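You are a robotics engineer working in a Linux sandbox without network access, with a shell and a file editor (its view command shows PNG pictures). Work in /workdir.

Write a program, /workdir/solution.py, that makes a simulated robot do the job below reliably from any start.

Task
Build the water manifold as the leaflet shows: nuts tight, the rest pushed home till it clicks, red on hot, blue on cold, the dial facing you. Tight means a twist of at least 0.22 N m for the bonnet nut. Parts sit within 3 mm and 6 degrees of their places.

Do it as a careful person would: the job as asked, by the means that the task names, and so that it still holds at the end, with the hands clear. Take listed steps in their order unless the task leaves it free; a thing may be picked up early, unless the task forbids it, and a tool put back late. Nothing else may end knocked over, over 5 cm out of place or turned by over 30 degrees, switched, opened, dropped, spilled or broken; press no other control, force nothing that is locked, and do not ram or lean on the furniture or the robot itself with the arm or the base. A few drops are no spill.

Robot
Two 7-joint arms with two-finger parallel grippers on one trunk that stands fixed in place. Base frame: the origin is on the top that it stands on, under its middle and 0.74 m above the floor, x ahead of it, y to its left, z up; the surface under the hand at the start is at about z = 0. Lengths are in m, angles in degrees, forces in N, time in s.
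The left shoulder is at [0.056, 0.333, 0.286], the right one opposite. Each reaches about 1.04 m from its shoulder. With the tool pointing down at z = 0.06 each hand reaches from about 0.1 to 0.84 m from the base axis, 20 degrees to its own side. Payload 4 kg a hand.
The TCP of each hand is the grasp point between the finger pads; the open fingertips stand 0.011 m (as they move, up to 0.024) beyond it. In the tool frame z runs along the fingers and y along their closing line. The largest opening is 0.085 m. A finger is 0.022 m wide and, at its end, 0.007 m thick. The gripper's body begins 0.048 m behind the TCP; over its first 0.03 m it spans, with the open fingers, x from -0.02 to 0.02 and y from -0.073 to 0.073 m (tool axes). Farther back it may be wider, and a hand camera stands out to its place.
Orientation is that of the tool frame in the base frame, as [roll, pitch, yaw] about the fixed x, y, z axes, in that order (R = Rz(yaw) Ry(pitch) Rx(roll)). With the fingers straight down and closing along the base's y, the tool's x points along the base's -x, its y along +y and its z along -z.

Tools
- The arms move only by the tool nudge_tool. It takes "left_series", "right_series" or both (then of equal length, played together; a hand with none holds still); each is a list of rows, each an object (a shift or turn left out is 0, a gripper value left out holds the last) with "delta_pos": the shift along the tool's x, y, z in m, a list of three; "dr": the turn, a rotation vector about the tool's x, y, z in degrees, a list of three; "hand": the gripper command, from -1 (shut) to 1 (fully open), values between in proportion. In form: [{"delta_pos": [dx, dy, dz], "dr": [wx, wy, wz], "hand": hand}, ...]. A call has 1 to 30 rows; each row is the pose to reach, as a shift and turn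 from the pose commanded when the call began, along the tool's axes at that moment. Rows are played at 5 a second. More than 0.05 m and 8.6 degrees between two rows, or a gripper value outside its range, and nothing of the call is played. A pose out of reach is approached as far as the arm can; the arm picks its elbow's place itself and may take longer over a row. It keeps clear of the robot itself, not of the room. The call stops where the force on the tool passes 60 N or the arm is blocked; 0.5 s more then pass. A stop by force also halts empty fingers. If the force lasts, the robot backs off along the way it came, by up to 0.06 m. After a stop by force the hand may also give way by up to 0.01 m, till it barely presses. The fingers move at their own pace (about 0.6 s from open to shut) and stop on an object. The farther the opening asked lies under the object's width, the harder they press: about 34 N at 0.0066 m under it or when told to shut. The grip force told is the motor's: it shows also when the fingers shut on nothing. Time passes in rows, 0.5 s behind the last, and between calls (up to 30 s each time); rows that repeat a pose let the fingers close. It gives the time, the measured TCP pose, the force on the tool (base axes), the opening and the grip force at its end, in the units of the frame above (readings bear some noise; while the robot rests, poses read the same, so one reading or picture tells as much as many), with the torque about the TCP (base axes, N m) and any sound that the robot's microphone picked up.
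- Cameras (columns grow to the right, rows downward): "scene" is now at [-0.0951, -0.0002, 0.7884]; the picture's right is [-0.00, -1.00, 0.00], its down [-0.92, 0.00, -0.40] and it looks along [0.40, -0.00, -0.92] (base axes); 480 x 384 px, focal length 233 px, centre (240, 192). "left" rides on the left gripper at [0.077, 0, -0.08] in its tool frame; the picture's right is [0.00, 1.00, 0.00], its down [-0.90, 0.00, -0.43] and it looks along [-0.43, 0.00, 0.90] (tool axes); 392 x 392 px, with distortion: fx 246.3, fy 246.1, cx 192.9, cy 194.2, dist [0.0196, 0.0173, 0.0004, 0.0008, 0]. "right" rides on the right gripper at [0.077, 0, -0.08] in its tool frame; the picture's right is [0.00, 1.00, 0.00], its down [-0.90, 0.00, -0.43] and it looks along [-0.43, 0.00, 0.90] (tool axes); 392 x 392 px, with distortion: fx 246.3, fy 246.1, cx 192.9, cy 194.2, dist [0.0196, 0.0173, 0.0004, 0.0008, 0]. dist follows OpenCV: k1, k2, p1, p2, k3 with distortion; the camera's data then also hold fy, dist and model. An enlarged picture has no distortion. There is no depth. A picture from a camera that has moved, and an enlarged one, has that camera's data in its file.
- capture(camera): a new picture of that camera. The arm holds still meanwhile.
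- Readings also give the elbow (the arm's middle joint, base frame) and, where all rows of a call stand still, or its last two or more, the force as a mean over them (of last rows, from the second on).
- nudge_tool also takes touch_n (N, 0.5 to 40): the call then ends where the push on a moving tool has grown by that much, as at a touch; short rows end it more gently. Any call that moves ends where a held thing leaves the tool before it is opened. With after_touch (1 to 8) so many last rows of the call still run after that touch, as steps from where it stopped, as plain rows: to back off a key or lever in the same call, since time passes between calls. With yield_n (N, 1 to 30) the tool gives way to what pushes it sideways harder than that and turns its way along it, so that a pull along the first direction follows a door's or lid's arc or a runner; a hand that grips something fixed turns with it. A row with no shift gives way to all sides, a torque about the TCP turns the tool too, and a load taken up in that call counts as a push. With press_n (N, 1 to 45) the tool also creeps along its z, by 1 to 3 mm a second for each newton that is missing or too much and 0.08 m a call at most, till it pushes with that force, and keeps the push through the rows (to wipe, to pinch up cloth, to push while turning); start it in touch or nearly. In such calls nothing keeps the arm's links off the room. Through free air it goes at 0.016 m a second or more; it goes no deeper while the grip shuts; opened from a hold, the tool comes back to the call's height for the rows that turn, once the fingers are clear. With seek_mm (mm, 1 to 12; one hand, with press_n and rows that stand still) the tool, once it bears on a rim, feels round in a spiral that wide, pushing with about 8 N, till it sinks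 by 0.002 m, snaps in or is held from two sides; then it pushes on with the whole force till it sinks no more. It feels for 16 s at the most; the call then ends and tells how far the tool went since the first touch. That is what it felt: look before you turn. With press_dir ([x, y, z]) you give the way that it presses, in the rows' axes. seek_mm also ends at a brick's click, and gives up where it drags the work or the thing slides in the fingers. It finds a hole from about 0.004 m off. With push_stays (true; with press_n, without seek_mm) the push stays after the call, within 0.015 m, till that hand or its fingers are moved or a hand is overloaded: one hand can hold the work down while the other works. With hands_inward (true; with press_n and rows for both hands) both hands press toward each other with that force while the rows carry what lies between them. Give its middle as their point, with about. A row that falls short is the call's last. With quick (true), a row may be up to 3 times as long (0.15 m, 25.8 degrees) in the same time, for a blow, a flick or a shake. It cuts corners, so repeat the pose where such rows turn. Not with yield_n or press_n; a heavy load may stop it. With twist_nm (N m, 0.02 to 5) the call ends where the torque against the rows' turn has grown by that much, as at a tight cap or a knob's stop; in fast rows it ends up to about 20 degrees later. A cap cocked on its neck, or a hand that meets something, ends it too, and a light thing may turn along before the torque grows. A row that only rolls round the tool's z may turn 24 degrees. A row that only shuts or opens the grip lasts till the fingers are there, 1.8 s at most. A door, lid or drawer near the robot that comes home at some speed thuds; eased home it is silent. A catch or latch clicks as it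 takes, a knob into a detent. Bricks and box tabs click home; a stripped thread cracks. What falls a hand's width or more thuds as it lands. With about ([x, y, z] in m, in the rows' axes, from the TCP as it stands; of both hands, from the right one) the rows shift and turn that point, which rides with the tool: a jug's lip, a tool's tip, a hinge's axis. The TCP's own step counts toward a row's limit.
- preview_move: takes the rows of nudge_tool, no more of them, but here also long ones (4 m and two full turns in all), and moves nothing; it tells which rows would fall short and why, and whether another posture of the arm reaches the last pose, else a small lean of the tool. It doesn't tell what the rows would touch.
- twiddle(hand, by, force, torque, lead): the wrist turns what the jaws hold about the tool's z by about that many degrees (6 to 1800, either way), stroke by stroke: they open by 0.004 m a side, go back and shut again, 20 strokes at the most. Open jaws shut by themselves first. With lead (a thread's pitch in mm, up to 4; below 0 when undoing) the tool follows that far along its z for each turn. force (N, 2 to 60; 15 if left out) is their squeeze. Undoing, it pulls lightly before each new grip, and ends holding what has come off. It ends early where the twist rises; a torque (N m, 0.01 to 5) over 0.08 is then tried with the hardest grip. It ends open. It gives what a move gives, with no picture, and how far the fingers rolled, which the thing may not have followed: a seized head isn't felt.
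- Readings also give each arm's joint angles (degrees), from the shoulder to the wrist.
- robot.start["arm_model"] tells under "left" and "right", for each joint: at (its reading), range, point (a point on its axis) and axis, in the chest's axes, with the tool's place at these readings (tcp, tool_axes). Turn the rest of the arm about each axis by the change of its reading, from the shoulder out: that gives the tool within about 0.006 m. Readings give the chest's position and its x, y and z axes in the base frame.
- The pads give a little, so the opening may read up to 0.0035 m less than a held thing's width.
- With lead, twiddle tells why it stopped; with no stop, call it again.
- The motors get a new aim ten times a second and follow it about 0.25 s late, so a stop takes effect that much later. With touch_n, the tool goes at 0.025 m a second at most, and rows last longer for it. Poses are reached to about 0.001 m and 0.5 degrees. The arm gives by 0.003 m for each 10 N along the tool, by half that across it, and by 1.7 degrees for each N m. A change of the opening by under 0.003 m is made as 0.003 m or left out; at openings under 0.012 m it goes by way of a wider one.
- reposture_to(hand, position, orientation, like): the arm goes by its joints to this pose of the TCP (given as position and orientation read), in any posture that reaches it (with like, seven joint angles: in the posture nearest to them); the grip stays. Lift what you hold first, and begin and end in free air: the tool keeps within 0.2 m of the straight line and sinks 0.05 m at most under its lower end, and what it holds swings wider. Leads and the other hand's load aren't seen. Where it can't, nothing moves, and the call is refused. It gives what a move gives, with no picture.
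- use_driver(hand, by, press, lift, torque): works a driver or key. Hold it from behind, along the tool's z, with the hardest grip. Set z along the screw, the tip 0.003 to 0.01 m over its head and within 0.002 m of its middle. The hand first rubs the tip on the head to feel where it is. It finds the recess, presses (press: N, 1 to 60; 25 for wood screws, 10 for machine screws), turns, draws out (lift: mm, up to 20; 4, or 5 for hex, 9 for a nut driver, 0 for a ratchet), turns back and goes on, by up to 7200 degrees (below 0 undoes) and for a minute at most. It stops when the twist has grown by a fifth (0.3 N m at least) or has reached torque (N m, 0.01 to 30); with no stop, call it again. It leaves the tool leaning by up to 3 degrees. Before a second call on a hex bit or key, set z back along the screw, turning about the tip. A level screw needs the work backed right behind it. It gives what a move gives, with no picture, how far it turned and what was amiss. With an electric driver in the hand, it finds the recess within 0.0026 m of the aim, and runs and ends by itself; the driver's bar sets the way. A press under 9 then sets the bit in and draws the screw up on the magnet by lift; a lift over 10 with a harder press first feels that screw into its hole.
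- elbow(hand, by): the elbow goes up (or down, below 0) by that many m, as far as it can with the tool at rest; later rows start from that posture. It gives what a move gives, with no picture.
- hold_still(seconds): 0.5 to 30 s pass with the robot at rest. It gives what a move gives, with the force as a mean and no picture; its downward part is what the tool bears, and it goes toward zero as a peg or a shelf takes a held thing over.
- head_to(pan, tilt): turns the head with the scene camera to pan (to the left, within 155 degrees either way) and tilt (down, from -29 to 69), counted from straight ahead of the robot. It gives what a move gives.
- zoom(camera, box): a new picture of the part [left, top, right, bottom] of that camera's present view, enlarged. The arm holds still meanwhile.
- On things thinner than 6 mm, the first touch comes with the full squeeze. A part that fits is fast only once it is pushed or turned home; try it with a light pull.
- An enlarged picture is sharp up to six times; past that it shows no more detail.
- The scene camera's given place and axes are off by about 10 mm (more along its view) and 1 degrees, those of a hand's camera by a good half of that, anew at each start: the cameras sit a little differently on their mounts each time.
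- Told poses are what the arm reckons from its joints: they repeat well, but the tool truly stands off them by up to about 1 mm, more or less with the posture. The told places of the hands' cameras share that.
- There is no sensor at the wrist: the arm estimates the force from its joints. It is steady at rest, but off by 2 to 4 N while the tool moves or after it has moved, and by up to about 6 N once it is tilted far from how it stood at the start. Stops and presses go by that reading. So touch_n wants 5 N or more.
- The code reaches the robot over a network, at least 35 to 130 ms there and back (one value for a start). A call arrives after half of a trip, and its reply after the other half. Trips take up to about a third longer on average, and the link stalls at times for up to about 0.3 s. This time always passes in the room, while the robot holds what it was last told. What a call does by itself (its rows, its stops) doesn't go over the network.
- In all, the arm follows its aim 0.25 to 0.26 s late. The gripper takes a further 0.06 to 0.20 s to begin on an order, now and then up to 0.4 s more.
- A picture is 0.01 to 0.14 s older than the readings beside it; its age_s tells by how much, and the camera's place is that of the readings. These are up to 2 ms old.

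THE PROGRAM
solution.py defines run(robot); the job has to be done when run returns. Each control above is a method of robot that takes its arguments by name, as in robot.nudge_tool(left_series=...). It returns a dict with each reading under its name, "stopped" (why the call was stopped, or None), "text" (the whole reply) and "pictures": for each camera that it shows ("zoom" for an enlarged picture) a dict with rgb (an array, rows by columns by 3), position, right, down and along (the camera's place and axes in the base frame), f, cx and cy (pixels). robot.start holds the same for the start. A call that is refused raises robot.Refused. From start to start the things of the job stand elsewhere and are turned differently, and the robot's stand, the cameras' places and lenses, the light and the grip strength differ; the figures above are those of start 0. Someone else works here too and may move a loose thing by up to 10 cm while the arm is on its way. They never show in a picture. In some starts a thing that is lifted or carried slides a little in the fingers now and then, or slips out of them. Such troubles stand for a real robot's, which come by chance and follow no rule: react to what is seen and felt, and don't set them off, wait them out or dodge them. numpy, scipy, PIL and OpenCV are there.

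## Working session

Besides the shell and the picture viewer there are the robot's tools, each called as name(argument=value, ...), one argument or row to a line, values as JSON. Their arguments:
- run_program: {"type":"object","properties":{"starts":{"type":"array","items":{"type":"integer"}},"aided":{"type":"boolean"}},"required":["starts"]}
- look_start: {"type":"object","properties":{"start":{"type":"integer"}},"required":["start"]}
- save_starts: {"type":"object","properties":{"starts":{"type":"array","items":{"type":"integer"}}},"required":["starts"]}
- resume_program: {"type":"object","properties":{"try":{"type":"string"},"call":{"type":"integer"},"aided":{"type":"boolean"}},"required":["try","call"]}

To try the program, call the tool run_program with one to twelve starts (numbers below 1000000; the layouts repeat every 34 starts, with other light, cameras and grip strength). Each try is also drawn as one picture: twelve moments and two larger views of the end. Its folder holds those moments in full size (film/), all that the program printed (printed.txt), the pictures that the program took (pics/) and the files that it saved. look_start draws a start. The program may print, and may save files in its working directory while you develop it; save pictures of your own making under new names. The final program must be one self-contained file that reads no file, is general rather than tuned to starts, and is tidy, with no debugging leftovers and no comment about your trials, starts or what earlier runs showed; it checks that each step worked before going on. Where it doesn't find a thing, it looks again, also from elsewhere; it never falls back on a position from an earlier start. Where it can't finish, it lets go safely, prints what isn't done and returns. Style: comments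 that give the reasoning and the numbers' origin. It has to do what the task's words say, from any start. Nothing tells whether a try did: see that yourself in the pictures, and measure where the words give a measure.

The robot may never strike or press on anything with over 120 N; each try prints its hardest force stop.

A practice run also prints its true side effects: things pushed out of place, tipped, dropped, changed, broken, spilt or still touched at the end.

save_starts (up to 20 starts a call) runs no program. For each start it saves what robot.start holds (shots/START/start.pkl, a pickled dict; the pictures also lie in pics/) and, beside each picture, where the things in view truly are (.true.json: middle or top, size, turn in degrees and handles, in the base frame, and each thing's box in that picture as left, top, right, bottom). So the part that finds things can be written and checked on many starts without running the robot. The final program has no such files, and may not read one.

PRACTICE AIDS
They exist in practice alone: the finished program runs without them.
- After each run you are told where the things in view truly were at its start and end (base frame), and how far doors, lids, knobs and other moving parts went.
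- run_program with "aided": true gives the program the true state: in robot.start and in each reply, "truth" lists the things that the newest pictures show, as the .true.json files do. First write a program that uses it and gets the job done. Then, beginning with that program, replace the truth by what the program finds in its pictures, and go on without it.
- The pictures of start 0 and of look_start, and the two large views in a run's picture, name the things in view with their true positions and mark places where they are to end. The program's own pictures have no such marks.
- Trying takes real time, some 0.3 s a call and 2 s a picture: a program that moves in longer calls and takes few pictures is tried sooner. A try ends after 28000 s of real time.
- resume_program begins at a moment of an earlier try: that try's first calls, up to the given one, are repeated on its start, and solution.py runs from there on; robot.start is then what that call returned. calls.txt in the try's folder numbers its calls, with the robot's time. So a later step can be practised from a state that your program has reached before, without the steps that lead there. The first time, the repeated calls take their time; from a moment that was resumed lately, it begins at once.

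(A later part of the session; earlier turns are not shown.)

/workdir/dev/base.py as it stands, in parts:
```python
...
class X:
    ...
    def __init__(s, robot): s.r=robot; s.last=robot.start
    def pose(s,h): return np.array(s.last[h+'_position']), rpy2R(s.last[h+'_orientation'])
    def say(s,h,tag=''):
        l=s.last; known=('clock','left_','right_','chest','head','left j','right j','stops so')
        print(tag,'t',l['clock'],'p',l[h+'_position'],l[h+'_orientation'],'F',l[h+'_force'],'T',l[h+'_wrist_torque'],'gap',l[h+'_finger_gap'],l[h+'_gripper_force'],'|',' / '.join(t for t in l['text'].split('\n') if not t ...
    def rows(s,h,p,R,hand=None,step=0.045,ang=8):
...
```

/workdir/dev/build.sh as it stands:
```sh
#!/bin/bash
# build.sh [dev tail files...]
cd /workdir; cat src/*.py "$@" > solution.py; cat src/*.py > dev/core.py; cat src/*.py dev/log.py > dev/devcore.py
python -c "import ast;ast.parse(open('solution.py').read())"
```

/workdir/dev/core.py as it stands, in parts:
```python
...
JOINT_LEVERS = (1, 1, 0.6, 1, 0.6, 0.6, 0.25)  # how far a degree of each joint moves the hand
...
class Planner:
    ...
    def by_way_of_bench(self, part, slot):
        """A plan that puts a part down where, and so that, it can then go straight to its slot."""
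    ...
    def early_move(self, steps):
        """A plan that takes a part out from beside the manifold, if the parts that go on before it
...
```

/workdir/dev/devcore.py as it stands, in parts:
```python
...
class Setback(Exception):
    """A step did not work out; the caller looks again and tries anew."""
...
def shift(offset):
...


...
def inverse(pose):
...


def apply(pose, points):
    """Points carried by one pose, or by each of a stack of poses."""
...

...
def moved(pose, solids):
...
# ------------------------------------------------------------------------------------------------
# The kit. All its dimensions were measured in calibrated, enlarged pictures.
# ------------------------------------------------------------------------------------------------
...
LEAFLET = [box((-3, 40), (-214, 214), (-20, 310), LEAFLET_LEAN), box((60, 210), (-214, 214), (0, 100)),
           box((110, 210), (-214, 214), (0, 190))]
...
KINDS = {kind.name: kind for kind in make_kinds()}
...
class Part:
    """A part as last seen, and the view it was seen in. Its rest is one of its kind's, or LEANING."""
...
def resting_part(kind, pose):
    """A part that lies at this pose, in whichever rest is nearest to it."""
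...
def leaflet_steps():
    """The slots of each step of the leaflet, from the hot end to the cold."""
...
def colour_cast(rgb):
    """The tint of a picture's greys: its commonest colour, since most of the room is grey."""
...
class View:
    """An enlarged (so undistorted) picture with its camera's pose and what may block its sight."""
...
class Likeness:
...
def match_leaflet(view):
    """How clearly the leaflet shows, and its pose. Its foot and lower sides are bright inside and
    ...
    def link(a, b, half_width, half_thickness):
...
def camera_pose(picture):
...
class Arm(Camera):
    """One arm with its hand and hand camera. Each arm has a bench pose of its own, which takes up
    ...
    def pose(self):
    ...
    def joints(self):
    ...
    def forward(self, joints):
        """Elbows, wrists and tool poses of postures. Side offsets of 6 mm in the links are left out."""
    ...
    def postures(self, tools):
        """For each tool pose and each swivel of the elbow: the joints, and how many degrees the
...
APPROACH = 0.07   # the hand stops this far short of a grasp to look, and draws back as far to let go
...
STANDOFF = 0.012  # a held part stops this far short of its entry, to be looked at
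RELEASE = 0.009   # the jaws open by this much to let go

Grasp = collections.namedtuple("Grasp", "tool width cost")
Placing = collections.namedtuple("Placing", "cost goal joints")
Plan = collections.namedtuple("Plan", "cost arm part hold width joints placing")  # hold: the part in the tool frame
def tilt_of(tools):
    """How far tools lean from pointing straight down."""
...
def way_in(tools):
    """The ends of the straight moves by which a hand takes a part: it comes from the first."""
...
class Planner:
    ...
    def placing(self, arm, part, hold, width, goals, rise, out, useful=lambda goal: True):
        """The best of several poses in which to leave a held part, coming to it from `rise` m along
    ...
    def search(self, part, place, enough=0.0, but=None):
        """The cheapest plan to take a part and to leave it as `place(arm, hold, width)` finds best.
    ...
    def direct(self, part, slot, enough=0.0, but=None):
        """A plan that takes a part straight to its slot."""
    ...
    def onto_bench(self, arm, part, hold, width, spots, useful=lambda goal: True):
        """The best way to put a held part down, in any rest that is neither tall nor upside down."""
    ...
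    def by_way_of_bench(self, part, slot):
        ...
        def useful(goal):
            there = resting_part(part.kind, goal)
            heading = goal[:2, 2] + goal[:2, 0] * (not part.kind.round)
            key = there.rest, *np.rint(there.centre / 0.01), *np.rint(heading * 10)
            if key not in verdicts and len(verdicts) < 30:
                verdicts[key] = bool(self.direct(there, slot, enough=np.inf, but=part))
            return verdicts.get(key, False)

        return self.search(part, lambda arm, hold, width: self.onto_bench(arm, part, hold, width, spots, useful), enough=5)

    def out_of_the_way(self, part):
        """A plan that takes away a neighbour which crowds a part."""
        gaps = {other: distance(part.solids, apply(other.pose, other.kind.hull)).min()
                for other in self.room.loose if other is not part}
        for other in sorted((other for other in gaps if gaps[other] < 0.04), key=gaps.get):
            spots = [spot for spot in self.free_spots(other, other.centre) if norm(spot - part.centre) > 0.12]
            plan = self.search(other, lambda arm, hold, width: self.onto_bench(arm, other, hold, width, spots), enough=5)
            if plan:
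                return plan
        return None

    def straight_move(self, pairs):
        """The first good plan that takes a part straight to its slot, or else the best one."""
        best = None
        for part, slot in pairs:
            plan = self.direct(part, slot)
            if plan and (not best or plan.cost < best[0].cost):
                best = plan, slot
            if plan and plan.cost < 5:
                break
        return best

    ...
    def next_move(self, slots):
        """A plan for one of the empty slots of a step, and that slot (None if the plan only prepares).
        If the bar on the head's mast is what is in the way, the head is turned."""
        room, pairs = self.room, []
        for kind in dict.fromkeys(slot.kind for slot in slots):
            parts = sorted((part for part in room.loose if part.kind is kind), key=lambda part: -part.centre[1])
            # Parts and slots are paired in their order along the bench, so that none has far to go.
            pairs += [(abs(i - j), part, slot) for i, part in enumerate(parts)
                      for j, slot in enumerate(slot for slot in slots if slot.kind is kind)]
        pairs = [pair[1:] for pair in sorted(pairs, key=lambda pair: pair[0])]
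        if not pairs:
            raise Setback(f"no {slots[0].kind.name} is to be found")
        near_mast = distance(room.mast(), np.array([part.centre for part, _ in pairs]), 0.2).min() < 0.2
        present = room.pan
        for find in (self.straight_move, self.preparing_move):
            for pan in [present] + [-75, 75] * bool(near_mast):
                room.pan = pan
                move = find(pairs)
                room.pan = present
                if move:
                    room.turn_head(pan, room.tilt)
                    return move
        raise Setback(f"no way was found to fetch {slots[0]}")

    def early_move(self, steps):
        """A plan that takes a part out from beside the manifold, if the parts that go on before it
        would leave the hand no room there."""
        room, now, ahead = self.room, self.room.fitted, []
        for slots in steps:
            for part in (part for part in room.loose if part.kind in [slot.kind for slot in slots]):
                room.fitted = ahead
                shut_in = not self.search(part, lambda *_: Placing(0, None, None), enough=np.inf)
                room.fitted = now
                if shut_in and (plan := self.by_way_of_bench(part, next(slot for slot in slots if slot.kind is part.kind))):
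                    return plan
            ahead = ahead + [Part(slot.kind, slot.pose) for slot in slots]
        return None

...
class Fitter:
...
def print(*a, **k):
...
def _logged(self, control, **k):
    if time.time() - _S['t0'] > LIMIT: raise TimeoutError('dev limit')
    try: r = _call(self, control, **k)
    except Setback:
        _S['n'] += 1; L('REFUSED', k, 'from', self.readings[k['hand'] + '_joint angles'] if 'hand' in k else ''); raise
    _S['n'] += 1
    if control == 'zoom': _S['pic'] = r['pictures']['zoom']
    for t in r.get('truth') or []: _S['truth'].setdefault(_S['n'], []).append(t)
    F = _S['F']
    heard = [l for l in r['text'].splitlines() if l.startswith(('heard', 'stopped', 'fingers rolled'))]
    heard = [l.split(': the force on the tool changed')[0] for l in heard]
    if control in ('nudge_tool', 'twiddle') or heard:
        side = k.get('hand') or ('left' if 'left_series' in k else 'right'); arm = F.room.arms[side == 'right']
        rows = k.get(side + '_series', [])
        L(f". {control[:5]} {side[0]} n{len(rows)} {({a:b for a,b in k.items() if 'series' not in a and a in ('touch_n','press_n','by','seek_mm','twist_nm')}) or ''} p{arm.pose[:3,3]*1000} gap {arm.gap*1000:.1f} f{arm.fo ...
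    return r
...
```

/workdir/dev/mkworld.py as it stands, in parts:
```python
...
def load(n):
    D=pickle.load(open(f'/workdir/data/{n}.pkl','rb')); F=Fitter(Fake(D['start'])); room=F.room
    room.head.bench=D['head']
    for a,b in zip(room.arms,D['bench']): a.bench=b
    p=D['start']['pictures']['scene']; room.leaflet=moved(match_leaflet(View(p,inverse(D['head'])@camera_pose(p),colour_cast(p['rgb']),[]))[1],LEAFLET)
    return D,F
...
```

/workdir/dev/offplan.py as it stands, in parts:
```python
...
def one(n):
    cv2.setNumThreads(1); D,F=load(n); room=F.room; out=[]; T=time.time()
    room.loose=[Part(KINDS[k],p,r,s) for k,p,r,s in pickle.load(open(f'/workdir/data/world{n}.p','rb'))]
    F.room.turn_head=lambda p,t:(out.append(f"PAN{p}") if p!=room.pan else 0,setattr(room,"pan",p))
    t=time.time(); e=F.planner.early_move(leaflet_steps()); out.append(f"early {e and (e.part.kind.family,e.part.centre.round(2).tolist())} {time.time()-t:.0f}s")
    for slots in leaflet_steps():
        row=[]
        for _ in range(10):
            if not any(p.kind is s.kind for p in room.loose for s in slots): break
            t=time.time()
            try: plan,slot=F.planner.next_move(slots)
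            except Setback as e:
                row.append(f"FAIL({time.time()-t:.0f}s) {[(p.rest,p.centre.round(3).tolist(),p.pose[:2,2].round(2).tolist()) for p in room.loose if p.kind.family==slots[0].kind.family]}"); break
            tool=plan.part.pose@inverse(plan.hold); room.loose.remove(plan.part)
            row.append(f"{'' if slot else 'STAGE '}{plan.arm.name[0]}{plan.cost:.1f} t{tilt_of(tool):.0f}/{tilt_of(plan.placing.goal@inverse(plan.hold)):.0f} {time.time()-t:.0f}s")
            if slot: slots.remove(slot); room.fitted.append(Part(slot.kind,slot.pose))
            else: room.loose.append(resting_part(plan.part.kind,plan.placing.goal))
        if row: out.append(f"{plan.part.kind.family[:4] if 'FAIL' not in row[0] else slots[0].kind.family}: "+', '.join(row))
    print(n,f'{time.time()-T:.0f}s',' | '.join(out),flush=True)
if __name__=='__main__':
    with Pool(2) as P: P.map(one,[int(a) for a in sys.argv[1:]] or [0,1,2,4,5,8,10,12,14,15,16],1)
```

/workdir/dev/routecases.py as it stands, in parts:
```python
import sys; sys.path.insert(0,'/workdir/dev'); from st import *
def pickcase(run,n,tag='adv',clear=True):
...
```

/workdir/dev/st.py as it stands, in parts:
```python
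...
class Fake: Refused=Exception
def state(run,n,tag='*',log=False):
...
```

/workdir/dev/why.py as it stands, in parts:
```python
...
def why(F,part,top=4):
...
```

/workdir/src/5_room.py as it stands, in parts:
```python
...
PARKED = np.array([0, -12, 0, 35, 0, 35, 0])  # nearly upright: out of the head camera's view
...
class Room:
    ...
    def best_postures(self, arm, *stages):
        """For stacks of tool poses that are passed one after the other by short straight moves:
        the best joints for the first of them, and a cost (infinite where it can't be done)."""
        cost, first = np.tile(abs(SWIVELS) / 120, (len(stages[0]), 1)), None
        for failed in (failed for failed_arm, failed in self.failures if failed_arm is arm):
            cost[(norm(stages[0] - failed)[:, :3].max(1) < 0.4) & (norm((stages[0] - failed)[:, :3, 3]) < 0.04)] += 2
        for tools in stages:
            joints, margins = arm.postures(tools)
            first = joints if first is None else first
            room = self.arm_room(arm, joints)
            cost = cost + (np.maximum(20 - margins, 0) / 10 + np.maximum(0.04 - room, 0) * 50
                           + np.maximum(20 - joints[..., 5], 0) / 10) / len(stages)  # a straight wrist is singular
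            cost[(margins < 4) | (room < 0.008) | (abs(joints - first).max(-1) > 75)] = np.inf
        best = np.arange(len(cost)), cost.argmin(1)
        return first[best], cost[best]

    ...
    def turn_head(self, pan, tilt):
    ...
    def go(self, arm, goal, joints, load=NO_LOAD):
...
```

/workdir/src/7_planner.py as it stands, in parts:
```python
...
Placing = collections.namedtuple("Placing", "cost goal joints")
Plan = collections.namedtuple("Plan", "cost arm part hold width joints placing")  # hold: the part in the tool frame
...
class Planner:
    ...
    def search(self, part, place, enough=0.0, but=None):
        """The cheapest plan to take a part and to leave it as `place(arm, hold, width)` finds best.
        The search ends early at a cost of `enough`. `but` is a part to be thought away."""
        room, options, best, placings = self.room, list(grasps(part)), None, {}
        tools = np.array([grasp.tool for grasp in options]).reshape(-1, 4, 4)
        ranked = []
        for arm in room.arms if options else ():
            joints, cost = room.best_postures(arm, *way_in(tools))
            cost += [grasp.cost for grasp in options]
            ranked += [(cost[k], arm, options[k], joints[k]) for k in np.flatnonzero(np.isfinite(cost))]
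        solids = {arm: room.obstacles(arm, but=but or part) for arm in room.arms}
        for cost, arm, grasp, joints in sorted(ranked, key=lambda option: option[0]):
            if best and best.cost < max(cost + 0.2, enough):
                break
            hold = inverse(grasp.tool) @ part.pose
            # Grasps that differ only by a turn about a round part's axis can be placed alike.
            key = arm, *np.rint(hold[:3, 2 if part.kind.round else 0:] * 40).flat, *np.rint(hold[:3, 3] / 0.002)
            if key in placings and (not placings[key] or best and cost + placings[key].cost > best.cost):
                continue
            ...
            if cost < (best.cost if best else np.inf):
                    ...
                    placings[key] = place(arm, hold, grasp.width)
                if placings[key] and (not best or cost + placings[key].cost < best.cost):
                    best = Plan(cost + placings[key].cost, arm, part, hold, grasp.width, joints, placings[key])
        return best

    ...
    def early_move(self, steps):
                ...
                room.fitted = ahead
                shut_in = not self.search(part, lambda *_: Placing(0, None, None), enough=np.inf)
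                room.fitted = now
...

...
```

```bash
cd /workdir; cat > /tmp/e.py <<'E'
import sys; sys.path.insert(0,'/workdir/dev'); from ed import *
f='5_room.py'
sub(f,'''        best = np.arange(len(cost)), cost.argmin(1)
''','''        cost += 5 * (first[..., 0] > 105)  # the arm reaches round behind the mast, which is a long way to go
        best = np.arange(len(cost)), cost.argmin(1)
''')
f='7_planner.py'
sub(f,'''                verdicts[key] = bool(self.direct(there, slot, enough=np.inf, but=part))
            return verdicts.get(key, False)

        return self.search(part, lambda arm, hold, width: self.onto_bench(arm, part, hold, width, spots, useful), enough=5)
''','''                verdicts[key] = self.direct(there, slot, enough=GOOD, but=part)
            return verdicts.get(key) and verdicts[key].cost < GOOD

        return self.search(part, lambda arm, hold, width: self.onto_bench(arm, part, hold, width, spots, useful), GOOD)
''')
sub(f,"hold, width, spots), enough=5)","hold, width, spots), GOOD)")
sub(f,"if plan and plan.cost < 5:","if plan and plan.cost < GOOD:")
sub(f,'''
Grasp = collections''','''GOOD = 5          # a plan that costs less is not worth bettering; an upright hand with room all round costs 0

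Grasp = collections''')
cut(f,"        present = room.pan\n","    def early_move",'''        present, moves = room.pan, []
        for (find, detour), pan in itertools.product(((self.straight_move, 0), (self.preparing_move, 3)),
                                                     [present] + [-75, 75] * bool(near_mast)):
            room.pan = pan
            if move := find(pairs):
                moves.append((move[0].cost + detour + (pan != present), pan, move))
            room.pan = present
            if any(cost < GOOD + detour + 1.5 for cost, _, _ in moves):
                break
        if not moves:
            raise Setback(f"no way was found to fetch {slots[0]}")
        _, pan, move = min(moves, key=lambda option: option[0])
        room.turn_head(pan, room.tilt)
        return move

''')
E
python /tmp/e.py; dev/build.sh dev/log.py
cat > dev/offsim.py <<'E'
"""Plans and routes a whole job offline, from the first state of a run."""
import sys; sys.path.insert(0,'/workdir/dev'); from st import *
from multiprocessing import Pool
import devcore
def put(arm,pose,joints,gap=None):
    t=arm.bench@pose; R=arm.link.readings
    R[arm.name+'_position']=t[:3,3]; R[arm.name+'_orientation']=Rotation.from_matrix(t[:3,:3]).as_euler('xyz',degrees=True); R[arm.name+'_joint angles']=np.array(joints,float)
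    R[arm.name+'_elbow']=apply(arm.bench,arm.forward(np.array(joints,float))[0])
    if gap is not None: R[arm.name+'_finger_gap']=gap
def near(arm,pose,gap=None):
    J,m=arm.postures(pose[None]); put(arm,pose,J[0][abs(J[0]-arm.joints).max(1).argmin()],gap)
def world(n):
    if ':' in str(n):
        run=n.split(':')[0]; F=state(run,int(sorted(glob.glob(f'/workdir/runs/{run}/state_*adv.pk'))[0].split('_')[-2]),'adv')
    else:
        D=pickle.load(open(f'/workdir/data/{n}.pkl','rb')); fk=Fake(); fk.start=D['start']; F=Fitter(fk); room=F.room; room.head.bench=D['head']
        for a,b in zip(room.arms,D['bench']): a.bench=b
        p=D['start']['pictures']['scene']; room.leaflet=moved(match_leaflet(View(p,inverse(D['head'])@camera_pose(p),colour_cast(p['rgb']),[]))[1],LEAFLET)
        room.loose=[Part(KINDS[k],p,r,s) for k,p,r,s in pickle.load(open(f'/workdir/data/world{n}.p','rb'))]
    for a in F.room.arms: put(a,a.forward(PARKED)[2],PARKED)
    return F
def one(n):
    cv2.setNumThreads(1); devcore.L=lambda *a:0; F=world(n); room=F.room; out=[]; T=time.time(); high=[0]
    def swing(self,goal,joints): put(self,goal,joints); high[0]=max(high[0],goal[2,3])
    Arm.swing=swing; room.link.call=lambda *a,**k:0
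    for slots in leaflet_steps():
        row=[]; fam=slots[0].kind.family
        for _ in range(10):
            if not any(p.kind is s.kind for p in room.loose for s in slots): break
            t=time.time()
            try:
                plan,slot=F.planner.next_move(slots); t1=time.time(); arm=plan.arm
                tool=plan.part.pose@inverse(plan.hold); above,_,lifted=way_in(tool)
                room.go(arm,above,plan.joints); room.loose.remove(plan.part); near(arm,lifted,plan.width)
                rise=slot.out*(slot.entry+STANDOFF) if slot else Z*APPROACH; home=plan.placing.goal@inverse(plan.hold); high[0]=0
                room.go(arm,shift(rise)@home,plan.placing.joints,apply(plan.hold,plan.part.kind.hull)); near(arm,home@shift(-Z*APPROACH),plan.width+RELEASE)
            except Setback as e:
                row.append(f"FAIL({time.time()-t:.0f}s {e})"); continue
            odd=(not slot) or plan.cost>4 or time.time()-t>4 or high[0]>0.3
            row.append(f"{'' if slot else 'STAGE '}{plan.arm.name[0]}{plan.cost:.1f}"+(f" t{tilt_of(tool):.0f}/{tilt_of(home):.0f} j{plan.joints[0]:.0f} pan{room.pan:.0f} h{high[0]*1000:.0f} {t1-t:.0f}+{time.time()-t1:.0f}s" if odd else ''))
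            if slot: slots.remove(slot); room.fitted.append(Part(slot.kind,slot.pose))
            else: room.loose.append(resting_part(plan.part.kind,plan.placing.goal))
        if row: out.append(f"{fam[:4]}: "+', '.join(row)+(' LEFT' if slots else ''))
    print(n,f'{time.time()-T:.0f}s',' | '.join(out),flush=True)
if __name__=='__main__':
    with Pool(2) as P: P.map(one,sys.argv[1:] or [0,1,2,'021_start3:',4,5,8,10,12,14,15,16],1)
E
time python dev/offsim.py
```

```text
0 5s cart: r0.0, r0.0, l0.0, l0.7 | nut: l0.6, r0.9, l0.6 LEFT | whee: l2.4, r0.2, r0.7 LEFT | stub: r0.0, l0.1, r0.2 LEFT
1 6s cart: l0.0, r0.1 LEFT | nut: r0.3, l0.3, l0.3 LEFT | whee: l0.2, l0.6, r0.3 LEFT | stub: r0.3, l0.7, r0.4, l2.0 | arre: l4.7 t21/75 j-35 pan-7 h163 1+0s LEFT
2 18s cart: l0.5, l0.5 LEFT | nut: l0.3, r0.4, r0.3 LEFT | whee: l0.2, l0.3, r0.2, STAGE r4.2 t30/60 j59 pan-17 h178 1+0s, r2.6 | stub: r0.1, l0.6, l0.3, l1.1 | arre: r2.2 LEFT | gaug: STAGE r0.0 t0/0 j-18 pan-17 h94 5+1s, r3.9
4 20s cart: r0.5, r0.0, r0.0, r0.5 | nut: r0.3, l0.3, l0.6, r0.3 | whee: r1.0, r0.2, r0.6, r0.4 | stub: l0.8, r0.8, r0.1, l1.0 | arre: r3.2, r2.9 | gaug: STAGE r0.2 t15/15 j-11 pan-75 h96 3+0s, r2.3
021_start3: 50s cart: l0.0, r0.0, l0.0, r0.7 | nut: r0.6, l0.3, l0.6, l1.3 | whee: l0.6, l0.6, r0.2, r0.2 | stub: r0.0, l0.0, r0.1, l0.0 | arre: l3.2, r3.6 | gaug: STAGE l0.4 t15/15 j66 pan2 h154 23+0s, r3.9 t60/30 j-165 pan2 h1152 1+15s
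8 25s cart: r0.5, l0.0, l0.0 LEFT | nut: l0.6, l0.3, l0.3, r0.3 | whee: r1.3, l0.8, r0.6, l0.6 | stub: r0.0, l0.1, r0.2, l0.0 | arre: l4.2 t15/75 j5 pan3 h189 2+0s, r3.5 | gaug: STAGE r0.2 t15/15 j-17 pan-75 h96 7+0s, l2.8
5 43s cart: l0.0, l0.0, l0.5, r0.0 | nut: l0.3, r0.3, r0.3, l0.3 | whee: r0.6, l0.3, r1.3, l0.6 | stub: r0.0, l0.1, r0.2, l0.0 | arre: l3.1, r4.6 t21/75 j-22 pan6 h170 1+0s | gaug: STAGE l0.4 t15/15 j81 pan6 h96 29+0s, l3.2
12 20s cart: r0.5, r0.2 LEFT | nut: l0.6, l0.3, r0.3, r0.3 | whee: r0.6, STAGE l4.0 t30/60 j49 pan16 h138 1+0s, r3.6 LEFT | stub: r0.7, r0.2, r0.9, l0.0 | arre: r3.6, l2.2 | gaug: STAGE l0.0 t0/0 j39 pan16 h139 8+0s, r3.5
14 21s cart: l0.5, r0.0, r0.0 LEFT | nut: l1.4, l0.3, r0.8, r0.3 | whee: r0.2, r0.2 LEFT | stub: r0.3, l0.5, r0.3, l0.6 | arre: l3.0, r4.8 t21/75 j-11 pan-13 h180 2+0s | gaug: STAGE r0.0 t0/0 j-17 pan-13 h94 6+0s, r4.3 t45/45 j-4 pan-13 h224 2+2s
15 12s cart: l0.0, r0.0, r0.0 LEFT | nut: l0.6, l0.3, l0.6, r0.4 | whee: l0.6, r0.2 LEFT | stub: r0.0, l0.6, l0.3, l1.1 | arre: l3.6, r4.2 t60/30 j-151 pan-17 h194 1+1s | gaug: r1.1
16 14s cart: r1.8, l0.0 LEFT | nut: l0.6, r0.4, r1.3, l0.3 | whee: r0.6, r0.4, l0.2, l0.2 | stub: r0.7, r0.2, r0.8, l0.0 | arre: l3.0, r3.2 | gaug: r3.6 t60/34 j43 pan19 h206 2+3s
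10 96s cart: r0.5, r0.1, l2.0 LEFT | nut: l0.8, l0.3, r0.3 LEFT | whee: r0.2, r1.3, STAGE r2.9 t30/60 j63 pan-3 h138 2+0s, l4.0 t33/60 j76 pan-3 h165 0+1s LEFT | stub: r0.2, l0.8, r0.1 LEFT | arre: r3.4, FAIL(6s no way was found to fetch the hammer arrester at y = 200 mm), FAIL(5s no way was found to fetch the hammer arrester at y = 200 mm), FAIL(5s no way was found to fetch the hammer arrester at y = 200 mm), FAIL(7s no way was found to fetch the hammer arrester at y = 200 mm), FAIL(6s no way was found to fetch the hammer arrester at y = 200 mm), FAIL(7s no way was found to fetch the hammer arrester at y = 200 mm), FAIL(7s no way was found to fetch the hammer arrester at y = 200 mm), FAIL(6s no way was found to fetch the hammer arrester at y = 200 mm), FAIL(6s no way was found to fetch the hammer arrester at y = 200 mm) LEFT | gaug: STAGE l1.8 t0/0 j71 pan-3 h94 28+0s, r4.6 t45/47 j-23 pan-3 h185 2+1s
real	3m0.165s
user	5m28.866s
sys	0m1.702s
```

```bash
cd /workdir; cat > /tmp/e.py <<'E'
import sys; sys.path.insert(0,'/workdir/dev'); from ed import *
f='7_planner.py'
sub(f,'''                if placings[key] and (not best or cost + placings[key].cost < best.cost):
                    best = Plan(cost + placings[key].cost, arm, part, hold, grasp.width, joints, placings[key])
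''','''                if placing := placings[key]:
                    cost += placing.cost + (abs((placing.joints - joints) * JOINT_LEVERS).max() / 110) ** 4  # a long carry
                    if not best or cost < best.cost:
                        best = Plan(cost, arm, part, hold, grasp.width, joints, placing)
''')
sub(f,"lambda *_: Placing(0, None, None)","lambda *_: Placing(0, None, PARKED)")
E
python /tmp/e.py; dev/build.sh dev/log.py; cat dev/why.py; dev/py <<'E'
from offsim import *
F=world(10); print([D_(p)+str(p.pose[:2,2].round(2)) for p in F.room.loose if p.kind.family=='arrester'], [apply(inverse(a.bench),a.shoulder)*1000 for a in F.room.arms], D_(inverse(F.room.arms[0].bench)))
for n in (0,1,2,4,5,8,10,12,14,15,16): print(n,len(world(n).room.loose),end='; ')
E
```

```text
import sys; sys.path.insert(0,"/workdir/dev")
from mkworld import *
def why(F,part,top=4):
    room=F.room; G=list(grasps(part)); tools=np.array([g.tool for g in G]); rows=[]
    for arm in room.arms:
        j,c=room.best_postures(arm,tools@shift(-Z*APPROACH),tools,shift(Z*LIFT)@tools); sol=room.obstacles(arm,part)
        print(' ',arm.name,'postures',np.isfinite(c).sum(),'of',len(c))
        for k in np.flatnonzero(np.isfinite(c)):
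            g=G[k]; T=np.array([g.tool@shift(-Z*APPROACH*s) for s in (0,.15,.35,.65,1)]+[shift(Z*LIFT*s)@g.tool for s in (.2,.5,1)])
            r=room.hand_room(T,g.width+0.005,sol); rows.append((r.min(),arm,g,T[r.argmin()],r.argmin(),c[k],sol))
    for r,arm,g,T,i,c,sol in sorted(rows,key=lambda r:-r[0])[:top]:
        P,need=hand_cloud(round(g.width/MM+5)); d=np.array([distance([s],apply(T,P))-need for s in sol]); si,pi=np.unravel_index(d.argmin(),d.shape)
        print(f'  {arm.name} room {r*1000:.1f} stage {i} cost {c:.1f} toolz {g.tool[:3,2].round(2)} hand pt {(P[pi]*1000).round()} need {need[pi]*1000:.0f} solid {(sol[si][0][:3,3]*1000).round()} {(sol[si][1]*1000).round()}')
if __name__=='__main__':
  for n,c,step in ((1,(-0.136,-0.202),3),(4,(-0.137,0.204),3),(4,(-0.137,0.247),3),(8,(0.083,0.13),4)):
    D,F=load(n); room=F.room; S=leaflet_steps(); room.fitted=[Part(s.kind,s.pose) for st in S[:step] for s in st]; done={p.kind for p in room.fitted}
    room.loose=[Part(KINDS[k],p,r,s) for k,p,r,s in pickle.load(open(f'/workdir/data/world{n}.p','rb')) if KINDS[k] not in done]
    part=min(room.loose,key=lambda p:norm(p.centre[:2]-c)); print(n,part.kind.name,part.centre,[apply(inverse(a.bench),a.shoulder).round(3) for a in room.arms],inverse(room.arms[0].bench)[:3,3],room.link.readings['head pan, tilt']); why(F,part)
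['<hammer arrester lying [-108.0935  123.165    13.    ] s0.82>[-0.43 -0.9 ]', '<hammer arrester lying [109.3991 -43.2293  13.    ] s0.76>[-0.45  0.89]'] [array([-315.5204,  385.142 ,  285.4261]), array([-315.0409, -274.2995,  286.2845])] [[-374.8004   54.7573    0.0416] z[0.0, 0.0, 1.0]]
0 13; 1 13; 2 15; 4 19; 5 19; 8 18; 10 15; 12 15; 14 16; 15 16; 16 17; 
```

```bash
cd /workdir; dev/py <<'E'
from offsim import *
import why
F=world(10); room=F.room; S=leaflet_steps(); room.fitted=[Part(s.kind,s.pose) for st in S[:4] for s in st]; done={p.kind for p in room.fitted}
room.loose=[p for p in room.loose if p.kind not in done]
print([ (s[0][:3,3]*1000).round() for s in room.leaflet])
for p in room.loose:
    if p.kind.family=='arrester':
        print(D_(p)); why.why(F,p)
        t=time.time(); print(D_(F.planner.direct(p,S[4][0])),D_(F.planner.by_way_of_bench(p,S[4][0])),time.time()-t)
t=time.time(); F=world(10); print(D_(F.planner.early_move(leaflet_steps())),time.time()-t)
E
```

```text
[array([257.,   0., 116.]), array([303.,  -0.,  50.]), array([328.,  -0.,  95.])]
<hammer arrester lying [-108.0935  123.165    13.    ] s0.82>
  left postures 166 of 216
  right postures 104 of 216
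  left room 3.7 stage 0 cost 1.5 toolz [ 0.23 -0.11 -0.97] hand pt [-20.  18. -16.] need 3 solid [-76. 135.  46.] [ 8.  8. 50.]
  left room 3.7 stage 0 cost 1.5 toolz [ 0.23 -0.11 -0.97] hand pt [ 20. -18. -16.] need 3 solid [-76. 135.  46.] [ 8.  8. 50.]
  right room 3.7 stage 0 cost 0.0 toolz [ 0.23 -0.11 -0.97] hand pt [-20.  18. -16.] need 3 solid [-76. 135.  46.] [ 8.  8. 50.]
  right room 3.7 stage 0 cost 0.0 toolz [ 0.23 -0.11 -0.97] hand pt [ 20. -18. -16.] need 3 solid [-76. 135.  46.] [ 8.  8. 50.]
None None 2.310594081878662
<hammer arrester lying [109.3991 -43.2293  13.    ] s0.76>
  left postures 134 of 216
  right postures 198 of 216
  left room 19.8 stage 0 cost 0.0 toolz [ 0.02 -0.55 -0.84] hand pt [ 20. -68. -64.] need 6 solid [257.   0. 116.] [ 22. 214. 165.]
  right room 19.8 stage 0 cost 0.0 toolz [ 0.02 -0.55 -0.84] hand pt [ 20. -68. -64.] need 6 solid [257.   0. 116.] [ 22. 214. 165.]
  left room 19.8 stage 0 cost 0.0 toolz [-0.11 -0.34 -0.93] hand pt [-38.  70. -80.] need 7 solid [257.   0. 116.] [ 22. 214. 165.]
  left room 19.8 stage 0 cost 0.0 toolz [-0.11 -0.34 -0.93] hand pt [ 38. -70. -80.] need 7 solid [257.   0. 116.] [ 22. 214. 165.]
Plan(3.0 left <hammer arrester lying [109.3991 -43.2293  13.    ] s0.76> w26 tilt 15/75) Plan(0.0 left <hammer arrester lying [109.3991 -43.2293  13.    ] s0.76> w26 tilt 0/0) 3.291649580001831
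Plan(1.7 right <hammer arrester lying [-108.0935  123.165    13.    ] s0.82> w26 tilt 0/0) 3.780299663543701
```

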